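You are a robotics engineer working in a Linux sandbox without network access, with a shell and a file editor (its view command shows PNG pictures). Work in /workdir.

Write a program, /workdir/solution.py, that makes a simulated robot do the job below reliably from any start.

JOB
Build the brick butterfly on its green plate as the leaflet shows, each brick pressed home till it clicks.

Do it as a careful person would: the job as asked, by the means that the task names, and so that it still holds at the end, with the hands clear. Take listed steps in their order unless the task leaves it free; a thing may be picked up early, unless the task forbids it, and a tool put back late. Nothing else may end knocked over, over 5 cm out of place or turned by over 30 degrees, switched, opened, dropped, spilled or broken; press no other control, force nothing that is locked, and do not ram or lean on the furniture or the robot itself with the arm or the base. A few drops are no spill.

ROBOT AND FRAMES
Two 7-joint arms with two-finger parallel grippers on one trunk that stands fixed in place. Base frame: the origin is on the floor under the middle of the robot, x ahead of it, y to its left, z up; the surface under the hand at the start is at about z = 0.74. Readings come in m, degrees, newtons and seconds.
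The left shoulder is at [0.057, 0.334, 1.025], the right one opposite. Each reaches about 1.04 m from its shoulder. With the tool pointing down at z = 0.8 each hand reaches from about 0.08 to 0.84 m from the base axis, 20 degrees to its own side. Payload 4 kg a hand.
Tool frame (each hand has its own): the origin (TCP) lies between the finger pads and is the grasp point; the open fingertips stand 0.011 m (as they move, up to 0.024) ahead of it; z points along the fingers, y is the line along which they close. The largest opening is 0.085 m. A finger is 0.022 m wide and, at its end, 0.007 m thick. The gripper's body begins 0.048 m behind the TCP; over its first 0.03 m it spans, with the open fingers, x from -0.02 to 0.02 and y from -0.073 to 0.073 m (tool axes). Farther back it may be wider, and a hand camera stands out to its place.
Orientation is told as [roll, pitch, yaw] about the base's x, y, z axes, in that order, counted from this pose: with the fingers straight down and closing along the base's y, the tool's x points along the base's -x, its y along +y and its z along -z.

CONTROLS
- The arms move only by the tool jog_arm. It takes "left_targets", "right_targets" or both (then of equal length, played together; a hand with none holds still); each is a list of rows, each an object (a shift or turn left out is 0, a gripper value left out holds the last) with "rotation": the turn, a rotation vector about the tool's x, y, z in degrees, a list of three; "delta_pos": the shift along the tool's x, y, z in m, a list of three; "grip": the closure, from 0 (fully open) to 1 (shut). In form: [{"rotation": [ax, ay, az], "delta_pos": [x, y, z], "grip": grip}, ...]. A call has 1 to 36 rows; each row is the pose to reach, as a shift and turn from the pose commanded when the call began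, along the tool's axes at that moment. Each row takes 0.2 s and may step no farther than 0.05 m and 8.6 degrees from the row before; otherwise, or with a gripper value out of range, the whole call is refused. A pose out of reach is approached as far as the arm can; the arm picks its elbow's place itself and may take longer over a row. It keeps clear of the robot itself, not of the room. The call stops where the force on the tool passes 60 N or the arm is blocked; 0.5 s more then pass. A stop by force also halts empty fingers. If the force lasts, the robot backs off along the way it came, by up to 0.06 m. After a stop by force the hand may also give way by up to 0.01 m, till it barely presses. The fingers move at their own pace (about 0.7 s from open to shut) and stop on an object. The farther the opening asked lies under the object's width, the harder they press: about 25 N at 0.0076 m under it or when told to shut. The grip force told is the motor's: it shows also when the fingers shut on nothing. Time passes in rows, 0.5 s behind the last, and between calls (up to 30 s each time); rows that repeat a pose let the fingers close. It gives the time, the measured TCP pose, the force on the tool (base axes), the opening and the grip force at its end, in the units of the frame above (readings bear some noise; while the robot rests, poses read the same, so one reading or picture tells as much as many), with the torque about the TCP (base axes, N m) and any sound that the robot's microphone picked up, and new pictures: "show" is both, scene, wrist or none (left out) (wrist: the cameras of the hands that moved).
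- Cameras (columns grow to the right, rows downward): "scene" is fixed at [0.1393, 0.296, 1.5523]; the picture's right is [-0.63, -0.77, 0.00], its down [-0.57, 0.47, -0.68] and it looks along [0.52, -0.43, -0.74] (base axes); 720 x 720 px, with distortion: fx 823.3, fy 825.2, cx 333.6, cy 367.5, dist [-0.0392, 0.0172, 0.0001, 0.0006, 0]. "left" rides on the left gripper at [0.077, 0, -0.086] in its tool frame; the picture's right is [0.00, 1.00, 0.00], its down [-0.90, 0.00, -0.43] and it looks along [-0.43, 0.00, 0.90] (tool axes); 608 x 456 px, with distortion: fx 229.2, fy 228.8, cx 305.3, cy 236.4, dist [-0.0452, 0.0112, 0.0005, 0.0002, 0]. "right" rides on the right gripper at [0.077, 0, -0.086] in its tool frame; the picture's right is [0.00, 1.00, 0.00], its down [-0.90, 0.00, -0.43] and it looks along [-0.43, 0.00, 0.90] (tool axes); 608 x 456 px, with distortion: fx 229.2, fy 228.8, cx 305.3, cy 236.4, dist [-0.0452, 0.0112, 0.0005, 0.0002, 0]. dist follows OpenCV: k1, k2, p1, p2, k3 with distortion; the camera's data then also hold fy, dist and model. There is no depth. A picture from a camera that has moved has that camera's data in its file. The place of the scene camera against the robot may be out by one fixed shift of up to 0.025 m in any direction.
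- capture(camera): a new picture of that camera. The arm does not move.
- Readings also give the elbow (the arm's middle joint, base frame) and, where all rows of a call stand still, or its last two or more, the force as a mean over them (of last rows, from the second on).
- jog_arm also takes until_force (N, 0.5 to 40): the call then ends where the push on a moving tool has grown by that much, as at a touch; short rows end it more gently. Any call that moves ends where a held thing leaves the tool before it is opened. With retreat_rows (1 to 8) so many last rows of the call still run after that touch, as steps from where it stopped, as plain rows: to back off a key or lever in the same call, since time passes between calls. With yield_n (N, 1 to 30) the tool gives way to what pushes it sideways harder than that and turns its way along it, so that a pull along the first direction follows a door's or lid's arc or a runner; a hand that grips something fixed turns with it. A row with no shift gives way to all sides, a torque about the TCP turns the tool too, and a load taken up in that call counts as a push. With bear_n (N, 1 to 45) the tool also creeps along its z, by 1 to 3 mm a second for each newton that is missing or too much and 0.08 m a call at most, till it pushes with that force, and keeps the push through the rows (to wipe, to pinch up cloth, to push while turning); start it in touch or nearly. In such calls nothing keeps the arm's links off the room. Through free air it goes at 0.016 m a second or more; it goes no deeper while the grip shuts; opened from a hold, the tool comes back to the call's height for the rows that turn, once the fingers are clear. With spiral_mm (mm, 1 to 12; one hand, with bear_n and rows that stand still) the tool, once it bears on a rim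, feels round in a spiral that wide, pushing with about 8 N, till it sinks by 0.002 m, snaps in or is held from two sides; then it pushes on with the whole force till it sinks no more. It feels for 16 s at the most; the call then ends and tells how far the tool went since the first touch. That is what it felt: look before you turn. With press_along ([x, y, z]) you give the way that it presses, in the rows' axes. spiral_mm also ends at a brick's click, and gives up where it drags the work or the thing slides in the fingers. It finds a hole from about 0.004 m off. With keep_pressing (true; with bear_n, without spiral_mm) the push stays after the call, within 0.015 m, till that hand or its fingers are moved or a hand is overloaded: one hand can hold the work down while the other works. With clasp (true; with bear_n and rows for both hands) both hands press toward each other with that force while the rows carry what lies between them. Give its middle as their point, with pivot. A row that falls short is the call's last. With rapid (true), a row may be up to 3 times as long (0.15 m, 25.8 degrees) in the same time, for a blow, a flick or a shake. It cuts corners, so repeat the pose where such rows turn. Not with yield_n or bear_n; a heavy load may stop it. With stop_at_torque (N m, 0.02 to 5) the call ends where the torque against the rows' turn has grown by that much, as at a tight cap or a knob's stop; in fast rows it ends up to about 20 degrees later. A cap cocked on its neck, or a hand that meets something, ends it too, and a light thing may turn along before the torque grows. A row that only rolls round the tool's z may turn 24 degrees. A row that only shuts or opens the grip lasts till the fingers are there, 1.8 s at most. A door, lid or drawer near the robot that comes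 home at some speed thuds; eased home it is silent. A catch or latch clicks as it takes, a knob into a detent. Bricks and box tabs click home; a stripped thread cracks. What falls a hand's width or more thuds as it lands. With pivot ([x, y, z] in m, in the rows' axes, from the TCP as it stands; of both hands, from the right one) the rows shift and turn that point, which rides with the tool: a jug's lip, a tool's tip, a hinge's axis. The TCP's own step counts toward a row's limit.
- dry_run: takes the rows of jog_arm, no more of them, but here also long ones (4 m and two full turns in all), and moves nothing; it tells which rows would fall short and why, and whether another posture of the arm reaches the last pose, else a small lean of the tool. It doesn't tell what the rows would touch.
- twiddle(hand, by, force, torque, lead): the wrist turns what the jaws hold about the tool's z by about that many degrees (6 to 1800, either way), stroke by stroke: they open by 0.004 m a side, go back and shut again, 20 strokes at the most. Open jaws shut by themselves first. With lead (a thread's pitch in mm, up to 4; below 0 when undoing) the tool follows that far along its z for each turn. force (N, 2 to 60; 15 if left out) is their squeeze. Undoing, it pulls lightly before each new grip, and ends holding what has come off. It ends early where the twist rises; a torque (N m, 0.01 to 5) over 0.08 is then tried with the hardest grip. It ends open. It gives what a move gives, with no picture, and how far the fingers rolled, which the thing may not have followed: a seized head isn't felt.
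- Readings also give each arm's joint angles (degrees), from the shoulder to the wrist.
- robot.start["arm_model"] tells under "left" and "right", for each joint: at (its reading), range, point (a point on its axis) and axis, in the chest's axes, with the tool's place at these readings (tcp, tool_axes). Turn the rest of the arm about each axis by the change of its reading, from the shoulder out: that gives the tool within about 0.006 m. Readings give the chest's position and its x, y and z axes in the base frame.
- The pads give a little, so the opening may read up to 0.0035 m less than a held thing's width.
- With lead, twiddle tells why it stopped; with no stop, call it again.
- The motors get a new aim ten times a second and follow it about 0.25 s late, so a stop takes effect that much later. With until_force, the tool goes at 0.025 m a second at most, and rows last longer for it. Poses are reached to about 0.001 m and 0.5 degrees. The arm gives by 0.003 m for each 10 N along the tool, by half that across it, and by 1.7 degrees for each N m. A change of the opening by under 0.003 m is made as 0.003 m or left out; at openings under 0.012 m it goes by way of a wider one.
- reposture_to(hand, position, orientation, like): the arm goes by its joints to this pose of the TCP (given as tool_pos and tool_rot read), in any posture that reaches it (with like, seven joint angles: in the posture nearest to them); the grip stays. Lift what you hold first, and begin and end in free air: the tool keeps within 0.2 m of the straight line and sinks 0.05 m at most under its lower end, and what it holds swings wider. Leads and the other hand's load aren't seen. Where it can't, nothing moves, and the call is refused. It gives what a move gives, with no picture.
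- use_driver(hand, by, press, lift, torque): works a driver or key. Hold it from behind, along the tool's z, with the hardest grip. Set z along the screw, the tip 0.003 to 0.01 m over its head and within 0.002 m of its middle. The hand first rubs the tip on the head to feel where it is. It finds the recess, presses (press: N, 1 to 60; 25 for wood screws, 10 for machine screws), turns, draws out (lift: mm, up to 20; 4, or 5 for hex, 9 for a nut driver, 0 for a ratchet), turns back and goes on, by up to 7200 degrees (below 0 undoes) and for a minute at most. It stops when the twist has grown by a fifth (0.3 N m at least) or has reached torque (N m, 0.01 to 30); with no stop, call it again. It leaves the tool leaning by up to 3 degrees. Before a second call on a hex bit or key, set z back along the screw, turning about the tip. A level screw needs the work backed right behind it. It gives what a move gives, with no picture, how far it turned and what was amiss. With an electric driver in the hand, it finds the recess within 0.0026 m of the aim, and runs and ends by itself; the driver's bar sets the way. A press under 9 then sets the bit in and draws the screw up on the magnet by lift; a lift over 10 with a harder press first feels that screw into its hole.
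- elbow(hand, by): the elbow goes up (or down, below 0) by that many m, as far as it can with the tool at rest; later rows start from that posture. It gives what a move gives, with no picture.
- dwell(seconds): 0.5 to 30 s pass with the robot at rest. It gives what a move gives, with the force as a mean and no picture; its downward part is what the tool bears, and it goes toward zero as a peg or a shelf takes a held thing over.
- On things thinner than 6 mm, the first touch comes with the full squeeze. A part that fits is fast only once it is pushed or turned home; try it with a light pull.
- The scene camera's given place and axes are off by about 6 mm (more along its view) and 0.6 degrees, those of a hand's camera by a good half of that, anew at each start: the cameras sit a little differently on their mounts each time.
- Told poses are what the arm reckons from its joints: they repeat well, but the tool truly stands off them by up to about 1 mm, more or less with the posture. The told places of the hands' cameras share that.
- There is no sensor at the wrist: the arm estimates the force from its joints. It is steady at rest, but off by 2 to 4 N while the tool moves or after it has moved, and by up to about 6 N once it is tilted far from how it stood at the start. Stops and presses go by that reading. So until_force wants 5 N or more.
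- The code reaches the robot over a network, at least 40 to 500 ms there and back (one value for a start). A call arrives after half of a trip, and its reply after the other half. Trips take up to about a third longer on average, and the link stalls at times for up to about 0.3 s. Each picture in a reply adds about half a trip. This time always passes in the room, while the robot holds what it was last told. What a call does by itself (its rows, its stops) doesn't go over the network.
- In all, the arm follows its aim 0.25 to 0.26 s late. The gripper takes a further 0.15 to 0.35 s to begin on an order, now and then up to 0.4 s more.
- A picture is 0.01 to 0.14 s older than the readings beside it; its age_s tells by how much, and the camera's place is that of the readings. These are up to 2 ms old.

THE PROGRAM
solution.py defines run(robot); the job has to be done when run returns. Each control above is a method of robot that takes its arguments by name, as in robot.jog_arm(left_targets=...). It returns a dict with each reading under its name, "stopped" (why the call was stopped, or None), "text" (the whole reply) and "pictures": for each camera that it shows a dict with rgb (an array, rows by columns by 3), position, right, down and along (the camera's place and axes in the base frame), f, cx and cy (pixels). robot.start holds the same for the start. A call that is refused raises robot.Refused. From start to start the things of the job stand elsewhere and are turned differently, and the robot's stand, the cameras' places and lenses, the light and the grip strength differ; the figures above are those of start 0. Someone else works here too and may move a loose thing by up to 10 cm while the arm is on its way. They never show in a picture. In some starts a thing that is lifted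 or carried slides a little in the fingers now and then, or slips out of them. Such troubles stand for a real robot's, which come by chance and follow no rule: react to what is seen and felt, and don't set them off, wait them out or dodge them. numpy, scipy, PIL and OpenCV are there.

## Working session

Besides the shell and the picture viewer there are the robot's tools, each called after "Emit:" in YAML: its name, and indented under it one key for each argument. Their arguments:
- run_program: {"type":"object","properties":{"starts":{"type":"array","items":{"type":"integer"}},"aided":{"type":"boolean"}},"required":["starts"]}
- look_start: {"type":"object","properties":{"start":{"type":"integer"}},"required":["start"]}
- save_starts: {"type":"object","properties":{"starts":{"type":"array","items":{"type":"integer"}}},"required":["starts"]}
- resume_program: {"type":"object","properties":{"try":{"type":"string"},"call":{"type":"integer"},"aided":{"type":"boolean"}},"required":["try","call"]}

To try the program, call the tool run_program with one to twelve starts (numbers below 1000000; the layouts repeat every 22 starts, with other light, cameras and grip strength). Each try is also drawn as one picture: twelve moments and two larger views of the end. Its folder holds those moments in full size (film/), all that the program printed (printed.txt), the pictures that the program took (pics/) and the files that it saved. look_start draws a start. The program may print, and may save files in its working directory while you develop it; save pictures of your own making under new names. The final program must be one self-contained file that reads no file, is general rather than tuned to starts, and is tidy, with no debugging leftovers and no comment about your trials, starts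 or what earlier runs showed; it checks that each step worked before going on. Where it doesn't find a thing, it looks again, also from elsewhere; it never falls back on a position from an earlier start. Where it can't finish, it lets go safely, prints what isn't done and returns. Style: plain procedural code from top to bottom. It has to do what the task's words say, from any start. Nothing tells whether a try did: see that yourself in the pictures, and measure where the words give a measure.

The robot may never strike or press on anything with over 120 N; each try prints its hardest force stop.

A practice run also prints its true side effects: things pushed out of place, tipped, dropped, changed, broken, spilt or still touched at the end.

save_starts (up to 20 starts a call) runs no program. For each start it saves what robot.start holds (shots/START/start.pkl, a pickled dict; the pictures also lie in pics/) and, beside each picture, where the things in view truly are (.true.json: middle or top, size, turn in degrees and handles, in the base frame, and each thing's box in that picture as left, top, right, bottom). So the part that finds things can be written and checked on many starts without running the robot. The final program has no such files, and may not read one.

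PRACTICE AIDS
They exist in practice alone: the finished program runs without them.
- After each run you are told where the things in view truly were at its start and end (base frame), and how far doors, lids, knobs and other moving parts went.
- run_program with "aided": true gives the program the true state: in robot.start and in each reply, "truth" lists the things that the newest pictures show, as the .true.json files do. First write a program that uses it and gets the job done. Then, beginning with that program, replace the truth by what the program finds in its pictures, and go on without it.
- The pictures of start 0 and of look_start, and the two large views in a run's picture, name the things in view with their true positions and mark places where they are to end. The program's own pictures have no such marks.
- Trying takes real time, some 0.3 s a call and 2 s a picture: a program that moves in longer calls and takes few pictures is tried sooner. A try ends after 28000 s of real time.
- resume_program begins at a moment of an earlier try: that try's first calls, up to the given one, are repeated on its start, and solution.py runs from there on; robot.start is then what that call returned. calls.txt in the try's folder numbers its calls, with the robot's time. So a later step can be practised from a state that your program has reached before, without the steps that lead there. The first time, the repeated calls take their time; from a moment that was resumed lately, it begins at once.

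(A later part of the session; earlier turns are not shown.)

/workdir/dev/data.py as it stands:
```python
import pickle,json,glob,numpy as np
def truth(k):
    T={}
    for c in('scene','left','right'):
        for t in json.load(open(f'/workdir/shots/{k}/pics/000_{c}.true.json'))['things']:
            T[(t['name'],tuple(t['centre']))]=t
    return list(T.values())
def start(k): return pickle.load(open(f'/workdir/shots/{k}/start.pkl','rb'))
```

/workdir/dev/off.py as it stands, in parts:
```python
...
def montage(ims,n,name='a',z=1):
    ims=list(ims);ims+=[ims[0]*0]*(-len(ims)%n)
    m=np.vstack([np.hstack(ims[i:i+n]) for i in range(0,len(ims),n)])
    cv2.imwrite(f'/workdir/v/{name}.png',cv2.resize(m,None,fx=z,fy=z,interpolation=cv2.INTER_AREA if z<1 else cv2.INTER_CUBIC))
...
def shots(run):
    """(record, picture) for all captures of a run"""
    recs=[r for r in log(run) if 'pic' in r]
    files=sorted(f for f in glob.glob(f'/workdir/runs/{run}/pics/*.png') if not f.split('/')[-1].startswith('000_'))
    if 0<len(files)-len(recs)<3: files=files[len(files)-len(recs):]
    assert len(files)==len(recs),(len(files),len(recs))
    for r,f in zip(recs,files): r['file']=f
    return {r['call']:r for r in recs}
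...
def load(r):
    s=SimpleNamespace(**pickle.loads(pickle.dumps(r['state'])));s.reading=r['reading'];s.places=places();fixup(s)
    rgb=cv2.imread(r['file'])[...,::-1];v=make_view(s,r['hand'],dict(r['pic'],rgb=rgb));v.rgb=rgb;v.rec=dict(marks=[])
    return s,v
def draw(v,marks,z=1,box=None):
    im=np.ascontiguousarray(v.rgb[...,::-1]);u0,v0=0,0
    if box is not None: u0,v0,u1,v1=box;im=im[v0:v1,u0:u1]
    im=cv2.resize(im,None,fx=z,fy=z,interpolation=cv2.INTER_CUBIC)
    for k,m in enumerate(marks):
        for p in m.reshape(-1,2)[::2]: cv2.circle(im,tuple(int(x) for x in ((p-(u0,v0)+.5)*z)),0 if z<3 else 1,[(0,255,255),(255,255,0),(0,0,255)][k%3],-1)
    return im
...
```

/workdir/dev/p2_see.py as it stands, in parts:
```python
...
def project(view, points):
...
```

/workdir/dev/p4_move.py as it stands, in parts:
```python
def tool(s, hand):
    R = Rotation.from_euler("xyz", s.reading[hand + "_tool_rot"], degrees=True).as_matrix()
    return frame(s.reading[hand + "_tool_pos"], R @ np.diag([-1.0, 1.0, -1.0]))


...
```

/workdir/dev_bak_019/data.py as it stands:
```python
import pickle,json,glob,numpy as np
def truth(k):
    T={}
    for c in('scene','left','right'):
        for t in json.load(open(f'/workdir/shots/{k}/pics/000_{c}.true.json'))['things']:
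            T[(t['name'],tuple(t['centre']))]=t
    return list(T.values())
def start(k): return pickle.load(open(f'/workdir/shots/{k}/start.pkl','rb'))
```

```bash
cd /workdir && cat dev/p7_stray.py dev/p3_fit.py
```

```text
def standing(s, without=None):
    """Points on top of the loose bricks and of the model."""
    tops = [(brick.cells, brick.top) for brick in s.loose if brick is not without]
    if s.plate is not None:
        tops += [(footprint(kind, s.plate @ T), s.table + T[2, 3] + hull_points(kind)[:, 2].max()) for kind, T in model_parts(s)]
    return np.vstack([np.zeros((0, 3))] + [np.c_[points, np.full(len(points), z)] for points, z in tops])


def obstacles(s, without=None):
    """Points on top of all that stands on the table, and along the limits of the room that is known to be free."""
    sheet = s.sheet[::7]
    tops = [(sheet + (height * np.tan(np.radians(30)), 0), height + 0.01) for height in (0, 0.03, 0.06, 0.1, 0.15)]
    tops += [(np.c_[np.arange(0.4, 1, 0.01), np.full(60, y)], 0.3) for y in (s.span[0] - 0.1, s.span[1] + 0.1)]
    return np.vstack([standing(s, without)] + [np.c_[points, np.full(len(points), s.table + height)] for points, height in tops])


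def clearance(s, points, G, opening):
    """The gap between the points and all that the hand sweeps on its way straight down to G."""
    body = [(x, y, z) for x in (-0.042, 0.042) for y in (-0.06, 0.06) for z in (-0.08, -0.25)]
    camera = [(x, y, z) for x in (0, 0.105) for y in (-0.035, 0.035) for z in (-0.07, -0.13)]
    solids = [apply(G, np.array(solid)) for solid in finger_solids(opening) + [body, camera]]
    near = points[norm(points[:, :2] - G[:2, 3], axis=1) < 0.25]
    gap = min(0.01, np.vstack(solids[2:])[:, 2].min() - s.table)
    for solid in solids:
        planes = ConvexHull(np.vstack([solid, solid + (0, 0, 0.4)])).equations
        gap = min(gap, (near @ planes[:, :3].T + planes[:, 3]).max(1).min(initial=1))
    return gap


def look_around(s, hand, point, height):
    """Pictures of a point from four sides, as far as the arm reaches, with the camera at least so high above it."""
    views, points, base = [], obstacles(s), flat(*point, bearing(s, hand, point))
    for x, y in ((0.45, 0), (0, 0.5), (-0.5, 0), (0, -0.5)):
        poses = (base @ hand_pose((x - back) * z, y * z, z, 0, lean) @ frame(-CAMERA)
                 for back in (0, 0.25, 0.5) for z in height + np.array([0, 0.025, 0.05, 0.08])
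                 for lean in (0, 15, 25, 35, 45) if -5 < lean + np.degrees(np.arctan(x - back)) < 40)
        pose = next((T for T in poses if reachable(s, hand, T) and clearance(s, points, T, FULL_OPENING) > 0.009), None)
        if pose is not None and travel(s, hand, pose, opening=FULL_OPENING):
            views.append(look(s, hand))
    return views


def unexplained(s, view, colour):
    """For each pixel, how much it speaks for a brick of that colour that isn't part of the model."""
    worth = colour_worth(view, colour)
    alike = covered_by(s, view, [place for place in s.built if place.colour == colour], 2)
    worth[covered_by(s, view, s.built, 2) & (view.labels != colour)] *= 0.25
    worth[alike & (worth > 0)] = 0
    return worth


def doubts(s, at):
    """How often a brick has been looked for or reached for in vain at about that place."""
    return (norm(np.reshape(s.doubts, (-1, 2)) - np.asarray(at)[..., None, :2], axis=-1) < 0.015).sum(-1)


def likeliest_spot(s, views, worths, size, centre, span):
    """The point near the centre where all the pictures show a patch of that size, and how clearly they do."""
    steps = np.arange(-span, span, 0.003)
    top = model_height(s) if norm(centre[:2] - s.plate[:2, 3]) < 0.13 else 0
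    points = np.vstack([floor_grid(centre[0] + steps, centre[1] + steps, s.table + z).reshape(-1, 3)
                        for z in np.arange(0.007, top + 0.028, 0.003)])
    score = 0
    for view, worth in zip(views, worths):
        blurred = cv2.GaussianBlur(worth, (0, 0), 0.25 * size * view.focal[0] / norm(centre - view.T[:3, 3]))
        score += ndimage.map_coordinates(blurred, project(view, points).T[::-1], order=1) / len(views)
    best = np.argmax(score - (0.2 * doubts(s, points) if span > 0.05 else 0))
    return points[best], score[best]


@lru_cache(None)
def surface(kind):
    """Points spread over a brick's faces and studs, and for each its normal times its area in square centimetres."""
    hull, tiles = ConvexHull(corners(kind)), []
    for (a, b, c), plane in zip(hull.points[hull.simplices], hull.equations):
        area = norm(np.cross(b - a, c - a)) / 2e-4
        n = int(np.ceil(np.sqrt(area / 0.7)))
        tiles += [(a + ((i + k / 3) * (b - a) + (j + k / 3) * (c - a)) / n, plane[:3] * area / n ** 2)
                  for k in (1, 2) for i in range(n) for j in range(n + 1 - k - i)]
    tiles += [(top + 0.002 * side - (0, 0, 0.0015), 0.4 * side) for top in stud_tops(kind) for side in circle(1, 4)]
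    return [np.array(column) for column in zip(*tiles)]


def close_up(s, view, worth, centre):
    """What a picture shows on a small square at the centre that faces the camera: how much each cell speaks for
    the brick, and how clear an edge of the brick is there, in each of eight directions."""
    sight = centre - view.T[:3, 3]
    T = frame(view.T[:3, 3], Rotation.align_vectors([sight], [view.T[:3, 2]])[0].as_matrix() @ view.T[:3, :3])
    steps = np.arange(-80, 80) * FINE
    points = apply(T, floor_grid(steps, steps, norm(sight)))
    nearer = (T[:3, 3] + 0.92 * (points - T[:3, 3])).reshape(-1, 3)
    seen = unobstructed(view, nearer, [(kind, s.plate @ local) for kind, local in model_parts(s)]).reshape(160, 160)
    uv = project(view, points)
    worth = ndimage.map_coordinates(worth, uv.T[::-1], order=1).T * seen
    picture = np.log(sample(view.image, uv).clip(0) + 25)
    dx, dy = np.gradient(picture - cv2.GaussianBlur(picture, (0, 0), 3), axis=(0, 1))
    steep = np.sqrt((dx ** 2 + dy ** 2).mean(-1))
    angle = np.arctan2(2 * (dx * dy).sum(-1), (dx ** 2 - dy ** 2).sum(-1)) / 2
    clear = np.tanh(steep / 0.04) * ndimage.maximum_filter(worth + 0.5, 5).clip(0, 1)
    lines = np.array([clear * np.sin(angle - k * np.pi / 8) ** 4 for k in range(8)])
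    return SimpleNamespace(T=T, scale=norm(sight) / FINE, worth=worth, lines=lines, seen=seen)


def agreement(close_ups, kind, R, p):
    """For many poses at once, how well a brick's faces and edges agree with the pictures."""
    (points, areas), (marks, along, normals, rim) = surface(kind), edges(kind)
    lengths = 133 * norm(marks[:, 3] - marks[:, 0], axis=1)
    marks, along, total = marks.mean(1), along.mean(1), 0
    for shot in close_ups:
        turned, shifted = shot.T[:3, :3].T @ R, apply(inv(shot.T), p)[:, :, None]
        toward = -np.einsum("nij,ni->nj", turned, shifted[..., 0] / norm(shifted, axis=1))

        def cells(local):
            c = turned @ local.T + shifted
            return (np.clip(c[:, k] / c[:, 2] * shot.scale + 80.5, 0, 159).astype(int) for k in (0, 1))

        total += (shot.worth[tuple(cells(points))] * (toward @ areas.T).clip(0)).sum(1)
        first, second = toward @ normals[:, 0].T, toward @ normals[:, 1].T
        shown = np.where(rim, first > 0.2, np.where(first * second < 0, 1, 0.4 * (first > 0)))
        u, v = np.moveaxis(turned[:, :2] @ along.T, 1, 0)
        way = np.round(np.arctan2(v, u) * 8 / np.pi).astype(int) % 8
        total += (shot.spread[(way, *cells(marks))] * shown * np.hypot(u, v)) @ lengths
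    return total / len(close_ups)


def lying_poses(s, close_ups, kind, spot):
    """The few ways in which a brick near that spot may best lie, found by refining many guesses side by side."""
    middle = middle_of(hull_points(kind))
    R = Rotation.from_quat(DICE.normal(size=(12000, 4))).as_matrix()
    p = spot + DICE.normal(size=(len(R), 3)) * 0.005
    for keep, tries, blur in NARROWING:
        for shot in close_ups:
            lines = ndimage.gaussian_filter(ndimage.maximum_filter(shot.lines, (1, blur, blur)), (0, blur / 3, blur / 3))
            shot.spread = (lines - 0.15 - 0.5 * lines.mean(0)) * shot.seen
        p[:, 2] = np.maximum(p[:, 2], s.table - 0.001 - (R[:, 2] @ (hull_points(kind) - middle).T).min(1))
        scores = agreement(close_ups, kind, R, p - R @ middle)
        order = np.argsort(-scores)
        bins = np.round(np.c_[R[order, :, 2], R[order, :, 0] * (kind != "round")] * 2.5)
        best = order[np.sort(np.unique(bins, axis=0, return_index=True)[1])[:keep]]
        steps = DICE.normal(size=(len(best), tries, 6)) * blur * (np.arange(tries) > 0)[:, None]
        R = (R[best, None] @ Rotation.from_rotvec(0.022 * steps[..., 3:].reshape(-1, 3)).as_matrix().reshape(-1, tries, 3, 3)).reshape(-1, 3, 3)
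        p = (p[best, None] + 0.0003 * steps[..., :3]).reshape(-1, 3)
    return [(frame(p, R) @ frame(-middle), score) for p, R, score in zip(p, R, scores[best])]


def make_out(s, views, colour, kinds, near):
    """The kind and pose of a brick that lies any way up near that point, or None."""
    worths, readings = [unexplained(s, view, colour) for view in views], []
    others = [(kind, s.plate @ T) for kind, T in model_parts(s)]
    spot, clear = likeliest_spot(s, views, worths, 0.018 if kinds == ["round"] else 0.03, near, 0.024)
    close_ups = [close_up(s, view, worth, spot) for view, worth in zip(views, worths)]
    for kind in kinds if clear > 0.1 else []:
        for T, first in lying_poses(s, close_ups, kind, spot):
            for _ in range(3):
                sights = [(view, visible_edges(view, [(kind, np.eye(4))], T, others)) for view in views]
                T, share = fit(sights, T, np.repeat([0.002, 0.1], 3))
            score = agreement(close_ups, kind, T[None, :3, :3], T[None, :3, 3])[0] * (1 + share)
            readings.append(SimpleNamespace(kind=kind, T=T, share=share, first=first, score=score))
    readings.sort(key=lambda reading: -reading.score)
    say("  make out", LABELS[colour], *["| %s %s up %s sc %.1f (%.1f) sh %.2f" % (r.kind, (apply(r.T, np.array([0, 0, 0.0116])) * 1000).round(), r.T[:3, 2], r.score, r.first, r.share) for r in readings[:2]])  #dbg
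    global READINGS; READINGS = readings  #dbg
    if not readings or readings[0].share < 0.5:
        return None
    [mark(view, visible_edges(view, [(readings[0].kind, np.eye(4))], readings[0].T, others), readings[0].T) for view in views]  #dbg
    return readings[0]


def study(s, hand, brick):
    """Look at a loose brick from all sides, and note its kind and how it lies. Returns whether it is there."""
    near = np.r_[brick.at, brick.top - 0.012]
    kinds = sorted({brick.kind or place.kind for place in s.places[len(s.built):] if place.colour == brick.colour})
    views = look_around(s, hand, near, 0.135)
    say("  study", LABELS[brick.colour], kinds, near * 1000, len(views))  #dbg
    seen = make_out(s, views, brick.colour, kinds, near) if len(views) > 1 else None
    if seen is not None:
        note_brick(s, brick, seen.kind, seen.T)
    return seen is not None


def search_plate(s):
    """Look for the lost brick on the plate and the model. If it lies there, it is listed with the loose ones."""
    brick, centre = s.lost, s.plate[:3, 3]
    views = look_around(s, s.builder, centre, model_height(s) + 0.16)
    worths = [unexplained(s, view, brick.colour) for view in views]
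    for _ in range(2 if views else 0):
        spot, clear = likeliest_spot(s, views, worths, 0.018 if brick.kind == "round" else 0.03, centre, 0.115)
        say("  search plate", spot * 1000, "%.2f" % clear)  #dbg
        if clear < 0.25 or np.abs(apply(inv(s.plate), spot)[:2]).max() > 5 * PITCH + 0.025:
            break
        brick.at, brick.top = spot[:2], spot[2] + 0.012
        if study(s, s.builder, brick):
            s.loose = [other for other in s.loose if other.colour != brick.colour or norm(other.at - brick.at) > 0.025] + [brick]
            return
        s.doubts += [spot[:2]] * 3
    s.lost = None
def corners(kind):
    """Corners of a part's body, without its studs."""
    a, b = (n * PITCH / 2 - GAP for n in STUDS[kind])
    top = PLATE if kind == "plate" else BODY
    if kind == "round":
        return np.array([(a * np.cos(t), a * np.sin(t), z) for t in np.arange(16) * np.pi / 8 for z in (0, top)])
    side = [(-a, 0), (a, 0), (a, LIP), (0, top), (-a, top)] if kind == "slope" else [(-a, 0), (a, 0), (a, top), (-a, top)]
    return np.array([(x, y, z) for x, z in side for y in (-b, b)])


def stud_tops(kind):
    nx, ny = STUDS[kind]
    top = (PLATE if kind == "plate" else BODY) + STUD_HEIGHT
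    return np.array([((i - (nx - 1) / 2) * PITCH, (j - (ny - 1) / 2) * PITCH, top)
                     for i in range(1 if kind == "slope" else nx) for j in range(ny)])


def circle(radius, count):
    t = np.arange(count) * 2 * np.pi / count
    return radius * np.c_[np.cos(t), np.sin(t), 0 * t]


@lru_cache(None)
def hull_points(kind):
    points = np.vstack([corners(kind)] + [top + circle(STUD_RADIUS, 8) for top in stud_tops(kind)])
    return points[ConvexHull(points).vertices]


@lru_cache(None)
def faces(kind):
    return np.unique(ConvexHull(corners(kind)).equations.round(6), axis=0)


@lru_cache(None)
@lru_cache(None)
def edges(kind):
    """Short pieces of the edges that a picture may show: four points each, their direction, the normals of the
    faces that meet there, and whether it is a rim, of a stud or underneath, which is brighter than what lies beside it."""
    pieces, planes, points = [], faces(kind), corners(kind)
    up, down = [(0, 0, 1)] * 2, [(0, 0, -1)] * 2

    def add_line(start, end, normals, rim):
        length = norm(end - start)
        along, count = (end - start) / length, 4 * max(1, round(length / 0.006))
        margin = min(0.0008, length / 8)
        line = start + np.outer(margin + (np.arange(count) + 0.5) / count * (length - 2 * margin), along)
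        pieces.extend((p, [along] * 4, normals, rim) for p in line.reshape(-1, 4, 3))

    def add_ring(centre, radius, way, normals):
        pieces.extend((centre + radius * arc, way * np.cross(normals[0], arc), normals, True) for arc in circle(1, 24).reshape(6, 4, 3))

    touching = np.abs(points @ planes[:, :3].T + planes[:, 3]) < 1e-5
    for i, j in zip(*np.triu_indices(len(planes), 1)):
        ends = points[touching[:, i] & touching[:, j]]
        if len(ends) == 2:
            add_line(*ends, (planes[i, :3], planes[j, :3]), False)
    for top in stud_tops(kind):
        add_ring(top, HOLE_RADIUS, 1, up)
        add_ring(top, STUD_RADIUS, -1, up)
    if kind == "round":
        add_ring(np.zeros(3), STUD_RADIUS, 1, down)
    elif kind != "plate":
        x, y = (np.array(STUDS[kind]) - 1) * PITCH / 2 + STUD_RADIUS
        hollow = np.array([(x, y, 0), (x, -y, 0), (-x, -y, 0), (-x, y, 0)])
        for start, end in zip(hollow, np.roll(hollow, -1, 0)):
            add_line(start, end, down, True)
        for x in (np.arange(STUDS[kind][0] - 1) - (STUDS[kind][0] - 2) / 2) * PITCH:
            add_ring(np.array([x, 0, 0]), STUD_RADIUS, 1, down)
            add_ring(np.array([x, 0, 0]), TUBE_RADIUS, -1, down)
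    return [np.array(column) for column in zip(*pieces)]


def unobstructed(view, points, parts):
    """Which points the camera sees past the fingers and past the parts, a list of (kind, pose)."""
    seen = label_at(view, points) != HIDDEN
    for kind, T in parts:
        planes, back = faces(kind), inv(T)
        start, eye = apply(back, points), apply(back, view.T[:3, 3])
        height = start @ planes[:, :3].T + planes[:, 3] + 0.0003
        rate = (eye - start) @ planes[:, :3].T + 1e-12
        enter = np.where(rate < 0, -height / rate, 0).max(1).clip(0)
        leave = np.where(rate > 0, -height / rate, 1).min(1).clip(None, 1)
        seen &= enter >= leave
    return seen


def visible_edges(view, parts, T, others=()):
    """The outline and stud rims that the camera sees of parts given in the frame T."""
    found = []
    for kind, local in parts:
        points, along, normals, rim = edges(kind)
        sight = apply(inv(T @ local), view.T[:3, 3]) - points.mean(1)
        facing = np.einsum("nk,njk->nj", sight / norm(sight, axis=1, keepdims=True), normals)
        keep = np.where(rim, facing[:, 0] > 0.2, facing[:, 0] * facing[:, 1] < 0)
        found.append((apply(local, points[keep]), along[keep] @ local[:3, :3].T, rim[keep]))
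    points, along, rim = (np.concatenate(column) for column in zip(*found))
    keep = unobstructed(view, apply(T, points.mean(1)), [(kind, T @ local) for kind, local in parts] + list(others))
    return points[keep], along[keep], rim[keep]


def across(view, model, T):
    """Where the edge points lie in the picture, and the directions across the edges there."""
    uv = project(view, apply(T, model[0]))
    along = project(view, apply(T, model[0] + 1e-4 * model[1])) - uv
    return uv, along[..., ::-1] * [-1, 1] / (norm(along, axis=-1, keepdims=True) + 1e-9)


def contrast(step, rim):
    return np.where(rim, step.sum(-1) / np.sqrt(3), norm(step, axis=-1))


def edge_contrast(view, model, T):
    uv, normal = across(view, model, T)
    return contrast((sample(view.image, uv + 0.8 * normal) - sample(view.image, uv - 0.8 * normal)).mean(1), model[2])


def edge_score(view, model, T):
    return np.tanh(edge_contrast(view, model, T) / 25).sum()


def best_of(view, model, poses):
    return max(poses, key=lambda T: edge_score(view, model, T))


def edge_offsets(view, model, uv, normal, span):
    """How far each piece of edge lies from where the picture shows it, and how clear it is there."""
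    steps = np.arange(-span - 1, span + 1.01, 0.5)
    profile = sample(view.image, uv[:, :, None] + normal[:, :, None] * steps[:, None]).mean(1)
    response = contrast(profile[:, 2:] - profile[:, :-2], model[2][:, None])
    before, middle, after, steps = response[:, :-2], response[:, 1:-1], response[:, 2:], steps[2:-2]
    peaks = np.where((middle >= before) & (middle > after), middle.clip(0), 0)
    k = np.arange(len(uv)), np.argmax(peaks * np.exp(-0.5 * (steps / span) ** 2), 1)
    offset = steps[k[1]] + 0.25 * (before[k] - after[k]) / np.minimum(before[k] - 2 * middle[k] + after[k], -1e-6)
    return np.where(peaks[k] > 0, offset, 0), peaks[k]


def fit(sights, start, sigma):
    """Refine a pose on the edges of one or more pictures, given as (view, edges); sigma tells how far it may
    plausibly lie from the start, in its own frame. Also returns the share of the edges that match."""
    x, sigma = np.zeros(6), np.array(sigma)
    sights = [(view, model) for view, model in sights if len(model[0]) >= 10]
    if not sights:
        return start, 0.0
    for span in (2.5, 2, 1.5, 1.5, 1.5, 1.5):
        rows = []
        for view, model in sights:
            uv, normal = across(view, model, start @ nudge(x))
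            shifts = [((project(view, apply(start @ nudge(x + e), model[0])) - uv) * normal).sum(-1).mean(1) / 1e-5
                      for e in np.eye(6) * 1e-5]
            rows.append((*edge_offsets(view, model, uv, normal, span), np.stack(shifts, 1)))
        offset, strength, J = (np.concatenate(column) for column in zip(*rows))
        trust, dx = strength ** 2 / (strength ** 2 + np.median(strength) ** 2 + 1) / 0.4 ** 2, np.zeros(6)
        for _ in range(6):
            weight = trust / (1 + (3 * (offset - J @ dx) / span) ** 2) ** 2
            dx = np.linalg.solve(J.T @ (J * weight[:, None]) + np.diag(sigma ** -2), J.T @ (weight * offset) - x / sigma ** 2)
        x = x + dx
    return start @ nudge(x), np.mean((np.abs(offset - J @ dx) < 0.7) & (strength > 2))
```

```bash
cd /workdir && cat dev/p2_see.py dev/rec.py dev/b_rig.py dev/build.py dev/off.py dev/sumry.py dev/v1.py dev/ed.py; ls runs | tail -20; df -h . | tail -1
```

```text
def fingertip(opening):
    """How far the fingertips stand ahead of the TCP."""
    return np.interp(opening, [0.017, 0.032, 0.049, 0.068, 0.085], [0.024, 0.0233, 0.021, 0.017, 0.011])


def finger_solids(opening):
    """Corners of the pads, of the links behind them and of the palm, in the tool frame."""
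    y, tip = opening / 2, fingertip(opening)
    pad = [(FINGER_HALF_WIDTH, y, y + thick, tip - back) for thick, back in ((0.007, 0), (0.0135, 0.011), (0.019, 0.04))]
    link = [(0.0135, y, y + 0.028, tip - 0.039), (0.02, y / 2 + 0.002, 0.075, -0.045)]
    palm = [(0.02, 0, 0.075, -0.045), (0.04, 0, 0.075, -0.075)]
    return [np.array([(a * x, side * b, z) for x, inner, outer, z in part for a in (-1, 1) for b in (inner, outer)])
            for part in (pad, link, palm) for side in (-1, 1)]


def project(view, points):
    c = (points - view.T[:3, 3]) @ view.T[:3, :3]
    z = np.maximum(c[..., 2], 1e-3)
    x, y = c[..., 0] / z, c[..., 1] / z
    k1, k2, p1, p2, k3 = view.dist
    r2 = np.minimum(x * x + y * y, 6)
    gain = 1 + r2 * (k1 + r2 * (k2 + r2 * k3))
    u = x * gain + 2 * p1 * x * y + p2 * (r2 + 2 * x * x)
    v = y * gain + 2 * p2 * x * y + p1 * (r2 + 2 * y * y)
    return np.stack([u, v], -1) * view.focal + view.centre


def sample(image, uv):
    flat_uv = uv.reshape(-1, 2).astype(np.float32)
    grid = np.vstack([flat_uv, np.zeros((256 - len(flat_uv) % 256, 2), np.float32)]).reshape(-1, 256, 2)
    values = cv2.remap(image, grid, None, cv2.INTER_CUBIC, borderMode=cv2.BORDER_REPLICATE)
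    return values.reshape(-1, 3)[:len(flat_uv)].reshape(uv.shape[:-1] + (3,))


def label_at(view, points):
    u, v = np.moveaxis(np.round(project(view, points)).astype(int), -1, 0)
    return view.labels[np.clip(v, 0, view.labels.shape[0] - 1), np.clip(u, 0, view.labels.shape[1] - 1)]


def outline(view, points):
    """Mask of the pixels that the convex hull of the points covers."""
    hull = cv2.convexHull(np.round(np.clip(project(view, points), -2000, 2000) * 16).astype(np.int32))
    return cv2.fillConvexPoly(np.zeros(view.image.shape[:2], np.uint8), hull, 1, cv2.LINE_8, 4) > 0


def floor_grid(xs, ys, z):
    x, y = np.meshgrid(xs, ys, indexing="ij")
    return np.dstack([x, y, np.full_like(x, z)])


def label_pixels(image, hidden, balance):
    """Name each pixel's colour. Hue is taken in linear light, where glare doesn't change it, and brightness is
    measured against the wood nearby."""
    smooth = (cv2.GaussianBlur(image, (0, 0), 0.9) + 8) * balance
    r, g, b = np.moveaxis(smooth ** 2.2, -1, 0)
    hue = np.degrees(np.arctan2(np.sqrt(3) * (g - b), 2 * r - g - b))
    vivid = np.log(smooth.max(-1) / smooth.min(-1))
    light = np.log(smooth).mean(-1)
    woodlike = (hue > 5) & (hue < 55) & (vivid > 0.13) & (vivid < 0.62) & ~hidden
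    weight = woodlike + 1e-6
    for _ in range(2):
        wood = cv2.GaussianBlur(light * weight, (0, 0), 25) / cv2.GaussianBlur(weight, (0, 0), 25)
        weight = (woodlike & (light > wood - 0.35)) + 1e-6
    light -= wood
    labels = np.where(woodlike, WOOD, GREY).astype(np.uint8)
    labels[np.hypot(*np.gradient(light)) > 0.04] = EDGE
    labels[(light < np.where(woodlike, np.where(vivid < 0.22, -0.55, -0.85), -0.25)) & (vivid < 0.4)] = BLACK
    labels[woodlike & (image.max(-1) > 245) & (light > 0.15)] = GREY
    labels[(light > 0.38) & (vivid < 0.3)] = WHITE
    labels[(hue > 19) & (hue < 50) & ((vivid > 0.65) | (vivid > 0.38) & (light > 0.4))] = YELLOW
    for label, low, high, least in ((GREEN, 105, 160, 0.2), (PURPLE, -118, -80, 0.3), (PINK, -45, -8, 0.25),
                                    (RED, -8, 5, 0.6), (ORANGE, 5, 19, 0.48)):
        labels[(hue > low) & (hue <= high) & (vivid > least)] = label
    labels[hidden] = HIDDEN
    return labels


def make_view(s, hand, picture):
    axes = Rotation.from_matrix(np.array([picture["right"], picture["down"], picture["along"]]).T).as_matrix()
    view = SimpleNamespace(T=frame(picture["position"], axes) @ s.mount[hand], tool=tool(s, hand),
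                           calibrated=hand in s.calibrated,
                           focal=np.array([picture["f"], picture["fy"]]), dist=picture["dist"],
                           centre=np.array([picture["cx"], picture["cy"]]),
                           image=cv2.GaussianBlur(picture["rgb"].astype(np.float32), (0, 0), 0.6))
    fingers = [outline(view, apply(view.tool, part)) for part in finger_solids(s.reading[hand + "_width"])]
    hidden = ndimage.binary_dilation(np.any(fingers, 0), iterations=3 if view.calibrated else 12)
    hidden[:2], hidden[-2:], hidden[:, :2], hidden[:, -2:] = True, True, True, True
    if hand not in s.balance:
        x, y = view.T[:2, 3]
        below = floor_grid(x + np.arange(0, 0.2, 0.004), y + np.arange(-0.2, 0.2, 0.004), s.table).reshape(-1, 3)
        colours = np.log(sample(view.image, project(view, below)).clip(0) + 8)
        s.balance[hand] = np.exp(WOOD_TINT - np.median(colours - colours[:, 1:2], 0))
    view.labels = label_pixels(view.image, hidden, s.balance[hand])
    return view
import pickle
np.set_printoptions(precision=2, suppress=True, linewidth=400)
OUT=[];LOG=[];CALLS=[0,0]
def say(*a):
    if not OUT: OUT.append(open('out.txt','w'))
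    print('[%d t%d]'%tuple(CALLS),*a,file=OUT[0],flush=True)
def show(T): return np.r_[T[:3,3]*1000,Rotation.from_matrix(T[:3,:3]).as_euler('xyz',degrees=True)]
def note(s,h):
    r=s.reading;CALLS[0]+=1;CALLS[1]=r['time']
    t=' | '.join(l[:130] for l in r['text'].split('\n') if not l.startswith(('time','left_','right_','chest','truth')) and 'joints allow' not in l and 'changed by as much' not in l and l.strip())
    LOG.append(dict(call=CALLS[0],hand=h,reading={k:v for k,v in r.items() if k not in('pictures','text')}))
    off=norm(s.aim[h][:3,3]-tool(s,h)[:3,3])
    if t and t!='heard: click': say('    !',h,t,'off %.1f'%(off*1000))
def keep(s,h,view,picture,reply):
    if "heard" in reply["text"]: say("    ! look heard",reply.get("heard"))
    r=s.reading;CALLS[0]+=1;CALLS[1]=r['time']
    view.rec=dict(call=CALLS[0],hand=h,reading={k:v for k,v in r.items() if k not in('pictures','text')},pic={k:v for k,v in picture.items() if k!='rgb'},marks=[],truth=reply.get('truth'),
        state=pickle.loads(pickle.dumps({k:v for k,v in vars(s).items() if k not in('robot','reading','places','dbg_labels','sheet')})))
    if hasattr(s,'sheet') and not any('sheet' in r for r in LOG): view.rec['sheet']=s.sheet
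    LOG.append(view.rec)
def mark(view,model,T):
    if hasattr(view,'rec') and len(model[0]): view.rec['marks'].append(project(view,apply(T,model[0])).astype(np.float32))
def save(): pickle.dump(LOG,open('log.pkl','wb'))
def truth_now(s,h,only=''):
    r=s.robot.capture(camera=h);CALLS[0]+=1;LOG.append(dict(call=CALLS[0],hand=h,reading=LOG[-1]['reading'],pic={},marks=[]))
    t=r['truth'];t=t['things'] if isinstance(t,dict) else t
    say('truth',*['%s %s z%d %s t%s;'%(k['name'].replace('two-by-','').replace(' brick',''),(apply(inv(s.plate),np.array(k['centre']))[:2]*1000).round(),k['centre'][2]*1000,k['foot_top_z'],k['tilt']) for k in t if only in k['name'] and k['centre'][2]>.77])
# practice rig: now and then lets a carried brick fall, to exercise the recovery
real_travel=travel
RIG=SimpleNamespace(rng=None,done=set())
def travel(s,hand,goal,opening=None):
    if s.held is not None and not s.held.brick.tipped:
        if RIG.rng is None:
            RIG.rng=np.random.default_rng(int(s.shoulder['left'][2]*1e6+s.front*1e4+s.span[0]*1e5)%100000+SEED)
            RIG.when=set(RIG.rng.choice(20,NDROP,replace=False))
        n=len(s.built)
        if n in RIG.when and n not in RIG.done and norm(goal[:2,3]-s.plate[:2,3])<.1:
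            RIG.done.add(n);r=route_to(s,hand,goal,.021)
            d=np.array([norm(T[:2,3]-s.plate[:2,3]) for T in r]);near=np.nonzero(d<.125)[0]
            k=RIG.rng.choice(near) if RIG.rng.random()<.55 else RIG.rng.integers(1,len(r))
            k=max(k,1);move(s,hand,*r[:k],step=.022,rest=0)
            if holding(s,s.held) and s.held.brick.kind!='round' and d[k]>.125:
                T=raised(s.aim[hand],.02);T=hand_pose(*T[:3,3],easy_heading(s,hand,T[:3,3],45),45);move(s,hand,T,step=.022)
            say('RIG DROP',n,'d %.0f'%(d[k]*1000),show(s.aim[hand]))
            move(s,hand,frame(r[k][:3,3]-r[k-1][:3,3])@s.aim[hand],step=.004,opening=s.held.width+.012);set_fingers(s,hand,0)
            return False
    return real_travel(s,hand,goal,opening)
SEED,NDROP=0,3
"""build.py [final] | build.py resume RUN CALL BODY.py [NOW]  (state of the last capture at or before CALL; NOW = call whose readings hold)"""
import glob,sys,os,pickle,base64,zlib
os.chdir('/workdir/dev')
final='final' in sys.argv
parts=['head.py']+([] if final else ['rec.py'])+sorted(glob.glob('p[0-9]_*.py'))
src='\n\n\n'.join(open(p).read().strip('\n') for p in parts)+'\n'
if final: src=''.join(l for l in src.splitlines(True) if not l.rstrip().endswith('#dbg'))
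if 'with' in sys.argv: src+='\n\n'+open(sys.argv[sys.argv.index('with')+1]).read()
if 'resume' in sys.argv:
    run,call,body=sys.argv[2],int(sys.argv[3]),open(sys.argv[4]).read()
    L=pickle.load(open(f'/workdir/runs/{run}/log.pkl','rb'))
    rec=[r for r in L if 'pic' in r and r['call']<=call][-1];now=[r for r in L if r['call']<=call][-1]
    sheet=next((r['sheet'] for r in L if 'sheet' in r),None)
    blob=base64.b64encode(zlib.compress(pickle.dumps((rec['state'],now['reading'],sheet,rec['call']==call))))
    src+=f'''
def run(robot):
    import base64,zlib
    state,reading,sheet,exact=pickle.loads(zlib.decompress(base64.b64decode({blob!r})))
    s=SimpleNamespace(**state);s.robot=robot;s.reading=reading;CALLS[0]={call}
    s.sheet=sheet if sheet is not None else np.array([[1.0,0.0]])
    s.places=[SimpleNamespace(step=step, colour=LABELS.index(colour), kind=kind, grip=grip,T=flat((4.5 - row) * PITCH, (4.5 - column) * PITCH, PLATE + layer * BODY, yaw)) for step, colour, kind, column, row, layer, yaw, grip in LEAFLET]
    if not exact: s.aim={{h:tool(s,h) for h in s.aim}}
    try: body(s)
    except Stuck as e: print('stuck',e)
    finally: save()
'''+body
open('/workdir/solution.py','w').write(src);compile(src,'solution.py','exec');print(len(src.splitlines()),'lines')
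import pickle,sys,glob,json
for f in ['/workdir/dev/head.py','/workdir/dev/rec.py']+sorted(glob.glob('/workdir/dev/p[0-9]_*.py')): exec(compile(open(f).read(),f,'exec'))
from data import *
LOUD=[True]
def say(*a):
    if LOUD[0]: print(*a)
np.set_printoptions(precision=2,suppress=True,linewidth=170)
PAL=np.array([(60,0,60),(110,150,190),(128,128,128),(255,200,0),(0,0,0),(255,255,255),(0,160,0),(200,0,110),(200,150,255),(0,0,255),(0,120,255),(0,255,255)],np.uint8)
def state(): return SimpleNamespace(mount={'left':np.eye(4),'right':np.eye(4)},balance={},calibrated=[],table=.74)
def views(run,s=None):
    s=s or state();o=[]
    for tag,h,r in pickle.load(open(f'/workdir/runs/{run}/log.pkl','rb')):
        if h in r['pictures']:
            s.reading=r;v=make_view(s,h,r['pictures'][h]);v.tag=tag;v.rgb=r['pictures'][h]['rgb'];v.hand=h;o.append(v)
    return o
def montage(ims,n,name='a',z=1):
    ims=list(ims);ims+=[ims[0]*0]*(-len(ims)%n)
    m=np.vstack([np.hstack(ims[i:i+n]) for i in range(0,len(ims),n)])
    cv2.imwrite(f'/workdir/v/{name}.png',cv2.resize(m,None,fx=z,fy=z,interpolation=cv2.INTER_AREA if z<1 else cv2.INTER_CUBIC))
def log(run): return pickle.load(open(f'/workdir/runs/{run}/log.pkl','rb'))
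def shots(run):
    """(record, picture) for all captures of a run"""
    recs=[r for r in log(run) if 'pic' in r]
    files=sorted(f for f in glob.glob(f'/workdir/runs/{run}/pics/*.png') if not f.split('/')[-1].startswith('000_'))
    if 0<len(files)-len(recs)<3: files=files[len(files)-len(recs):]
    assert len(files)==len(recs),(len(files),len(recs))
    for r,f in zip(recs,files): r['file']=f
    return {r['call']:r for r in recs}
def places(): return [SimpleNamespace(step=step, colour=LABELS.index(colour), kind=kind, grip=grip,T=flat((4.5 - row) * PITCH, (4.5 - column) * PITCH, PLATE + layer * BODY, yaw)) for step, colour, kind, column, row, layer, yaw, grip in LEAFLET]
def load(r):
    s=SimpleNamespace(**pickle.loads(pickle.dumps(r['state'])));s.reading=r['reading'];s.places=places();fixup(s)
    rgb=cv2.imread(r['file'])[...,::-1];v=make_view(s,r['hand'],dict(r['pic'],rgb=rgb));v.rgb=rgb;v.rec=dict(marks=[])
    return s,v
def draw(v,marks,z=1,box=None):
    im=np.ascontiguousarray(v.rgb[...,::-1]);u0,v0=0,0
    if box is not None: u0,v0,u1,v1=box;im=im[v0:v1,u0:u1]
    im=cv2.resize(im,None,fx=z,fy=z,interpolation=cv2.INTER_CUBIC)
    for k,m in enumerate(marks):
        for p in m.reshape(-1,2)[::2]: cv2.circle(im,tuple(int(x) for x in ((p-(u0,v0)+.5)*z)),0 if z<3 else 1,[(0,255,255),(255,255,0),(0,0,255)][k%3],-1)
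    return im
def trace(run,a,b):
    for r in log(run):
        if a<=r['call']<=b and 'pic' not in r:
            h=r['hand'];q=r['reading'];print(r['call'],'t%.1f'%q['time'],np.array(q[h+'_tool_pos'])*1000,q[h+'_tool_rot'],'F',q[h+'_ft_force'],'M',q[h+'_ft_torque'],'w',q[h+'_width'],(q['stopped'] or '')[:40])

def fixup(s):
    for k,v in dict(lost=None,doubts=[],clicks=len(s.built)).items():
        if not hasattr(s,k): setattr(s,k,v)
    for b in s.loose:
        if not hasattr(b,'top'): b.top=s.table+BODY+STUD_HEIGHT
        if not hasattr(b,'tipped'): b.tipped=False
import sys,glob,re
pat=r'RIG|result [a-z]|    !|TIPPED|UNWIND|AGAIN|make out|search plate|NOTE'+(r'| miss|ON TOP' if '-m' in sys.argv else '')
for d in sorted(glob.glob(f'/workdir/runs/{sys.argv[1]}_*'),key=lambda d:int(d.split('start')[1])):
    L=open(d+'/out.txt').read().split('\n');T='\n'.join(L)
    print('##',d.split('/')[-1],open(d+'/printed.txt').read().strip()[-150:].replace('\n',' | '),'| surveys',T.count('] survey'),'ferries',T.count('] ferry'),'miss',T.count(' miss'),'lost',T.count('left the tool'),'calls',L[-2].split(']')[0])
    cur='';n=0
    for l in L:
        if '=====' in l: cur=l.split('===== ')[1].split()[0]
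        elif re.search(pat,l) and '-q' not in sys.argv:
            n+=1
            if n<=16: print('  ',cur,re.sub(r' t\d+\]',']',re.sub(' +',' ',l))[:125])
    if n>16: print('   ...',n-16,'more')
from off import *
import sys
run=sys.argv[1];calls=[int(c) for c in sys.argv[2].split(',')];p=np.array(sys.argv[3].split(','),float)/1000
sh=shots(run);ims=[]
for c in sh:
    if not calls[0]<=c<=calls[-1]: continue
    s,v=load(sh[c]);u,w=project(v,p).astype(int);h=70
    u=np.clip(u,h,608-h);w=np.clip(w,h,456-h)
    im=draw(v,sh[c]['marks'][-1:] if len(sys.argv)>4 else [],3,(u-h,w-h,u+h,w+h))
    lab=cv2.resize(PAL[v.labels][w-h:w+h,u-h:u+h],None,fx=3,fy=3,interpolation=cv2.INTER_NEAREST)
    ims.append(np.vstack([im,lab]));print(c,show(v.T))
montage(ims,4)
def sub(p,a,b):
    p='/workdir/dev/'+p;s=open(p).read();assert s.count(a)==1,(p,a,s.count(a));open(p,'w').write(s.replace(a,b))
def func(p,name,new):
    """replace top-level function `name` by new text"""
    import re
    p='/workdir/dev/'+p;s=open(p).read();i=s.index('def '+name+'(')
    m=re.search(r'\n\n\n(?=\S)',s[i:]);j=i+m.start() if m else len(s.rstrip('\n'))
    out=s[:i]+new.strip('\n')+s[j:] if new else s[:i]+s[j:].lstrip('\n')
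    open(p,'w').write(out)
020_start26
020_start27
020_start28
020_start29
020_start30
021_start28
022_start1
022_start10
022_start12
022_start2
022_start4
022_start5
022_start7
022_start8
023_start0
023_start14
023_start17
023_start26
023_start29
023_start30
/dev/vda        252G  4.4G   77G   6% /
```

```bash
cd /workdir && awk -F'[][ ]' '$2>=750 && $2<=850' runs/023_start30/out.txt | grep -v '    !' | grep -E 'held free|result|pick |=====|PRESS' | cut -c1-190 | head -40; cat dev/heldstat.py
```

```text
[755 t1760]   pick right [579.3  105.33 771.   180.     0.    40.  ] short -0.3 width 0.0155 of 0.0155 30.9
[758 t1769]   held free [ 2.18 -0.09  4.25] [ 0.02  0.27 -0.  ] 0.71 firm [-0.31 -0.05 31.92] [-0.   -0.02  0.  ] 0.38
[758 t1769] result askew
[768 t1793]   pick right [ 729.78 -342.45  771.    180.      0.      4.  ] short -0.4 width 0.0155 of 0.0155 31.2
[771 t1800]   held free [ 1.33 -0.04  3.25] [-0.01  0.16  0.  ] 0.55 firm [-0.18  0.05 31.83] [ 0.   -0.02  0.  ] 0.35
[771 t1800] result askew
[781 t1824]   pick right [ 731.08 -342.8   771.    180.      0.      4.  ] short -0.1 width 0.0155 of 0.0155 31.1
[784 t1830]   held free [2.88 0.28 5.21] [ 0.02  1.24 -0.  ] 0.62 firm [ 0.23 -0.02 32.14] [-0.   -0.03 -0.  ] 0.48
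[787 t1835]   held free [ 0.99 -0.48  4.45] [-0.04  2.89  0.01] 0.35 firm [ 0.11  0.36 32.09] [-0.01 -0.01  0.  ] 0.35
[787 t1835] result askew
[797 t1860]   pick right [ 731.34 -342.71  771.    180.      0.      4.  ] short -0.2 width 0.0155 of 0.0155 31.4
[800 t1866]   held free [2.84 0.24 3.7 ] [ 0.   -0.52  0.  ] 0.62 firm [ 0.74  0.11 32.02] [-0.01 -0.01  0.  ] 0.33
[800 t1866] result askew
[810 t1890]   pick right [ 731.36 -342.36  771.    180.      0.      0.  ] short -0.4 width 0.0155 of 0.0155 31.2
[813 t1897]   held free [ 1.68 -0.04  3.12] [-0.    0.01  0.  ] 0.65 firm [-0.15  0.01 31.8 ] [-0. -0.  0.] 0.35
[813 t1897] result askew
[823 t1921]   pick right [ 730.95 -342.6   771.    180.      0.      0.  ] short -0.2 width 0.0155 of 0.0155 30.4
[826 t1928]   held free [2.52 0.2  4.79] [ 0.01  0.92 -0.  ] 0.67 firm [ 0.06  0.08 32.02] [-0.01 -0.03 -0.  ] 0.38
[829 t1933]   held free [ 0.74 -0.33  3.54] [-0.01  1.7   0.  ] 0.38 firm [ 0.05  0.26 31.99] [-0.02  0.01  0.  ] 0.33
[829 t1933] result askew
[839 t1958]   pick right [ 730.63 -342.6   771.    180.      0.      4.  ] short -0.5 width 0.0155 of 0.0155 30.8
[842 t1964]   held free [ 4.24 -0.19  4.51] [-0.   -5.29 -0.  ] 0.65 firm [-0.13  0.17 31.69] [-0.   -0.01  0.  ] 0.30
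[842 t1964] result askew
import sys,glob,re,numpy as np
rows=[]
for run in sys.argv[1:]:
  for d in sorted(glob.glob(f'/workdir/runs/{run}_*')):
    cur=''
    L=open(d+'/out.txt').read().split('\n')
    for i,l in enumerate(L):
        if '=====' in l: cur=l.split('===== ')[1]
        if 'held free' in l:
            v=[float(x) for x in re.findall(r'-?\d+\.\d*',l.split('held free')[1])]
            nxt=next((m for m in L[i+1:] if 'PRESS' in m or 'result' in m),'')
            rows.append((d.split('/')[-1],l.split(']')[0],cur,v,re.sub(' +',' ',nxt)[-42:]))
print(len(rows))
for d,c,cur,v,n in rows:
    if abs(v[2])>1.6 or np.hypot(v[3],v[4])>1.6 or v[6]-v[13]>.13 or v[13]<.55: print(d,c,cur,'free',v[:7],'firm',v[7:10],v[13],n)
```

```bash
cd /workdir/dev && cat > t7.py <<'E'
from off import *
import sys
run=sys.argv[1];calls=[int(c) for c in sys.argv[2].split(',')]
sh=shots(run);ims=[];raw=[]
for c in calls:
    s,v=load(sh[c]);p=(v.tool@s.held.T)[:3,3]+(0,0,.008);u,w=project(v,p).astype(int);h=38
    ims.append(draw(v,sh[c]['marks'][:1],5,(u-h,w-h,u+h,w+h)));raw.append(draw(v,[],5,(u-h,w-h,u+h,w+h)))
montage(raw+ims,len(calls))
E
python t7.py 023_start30 758,771,787,842
```

```text
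(no output)
```

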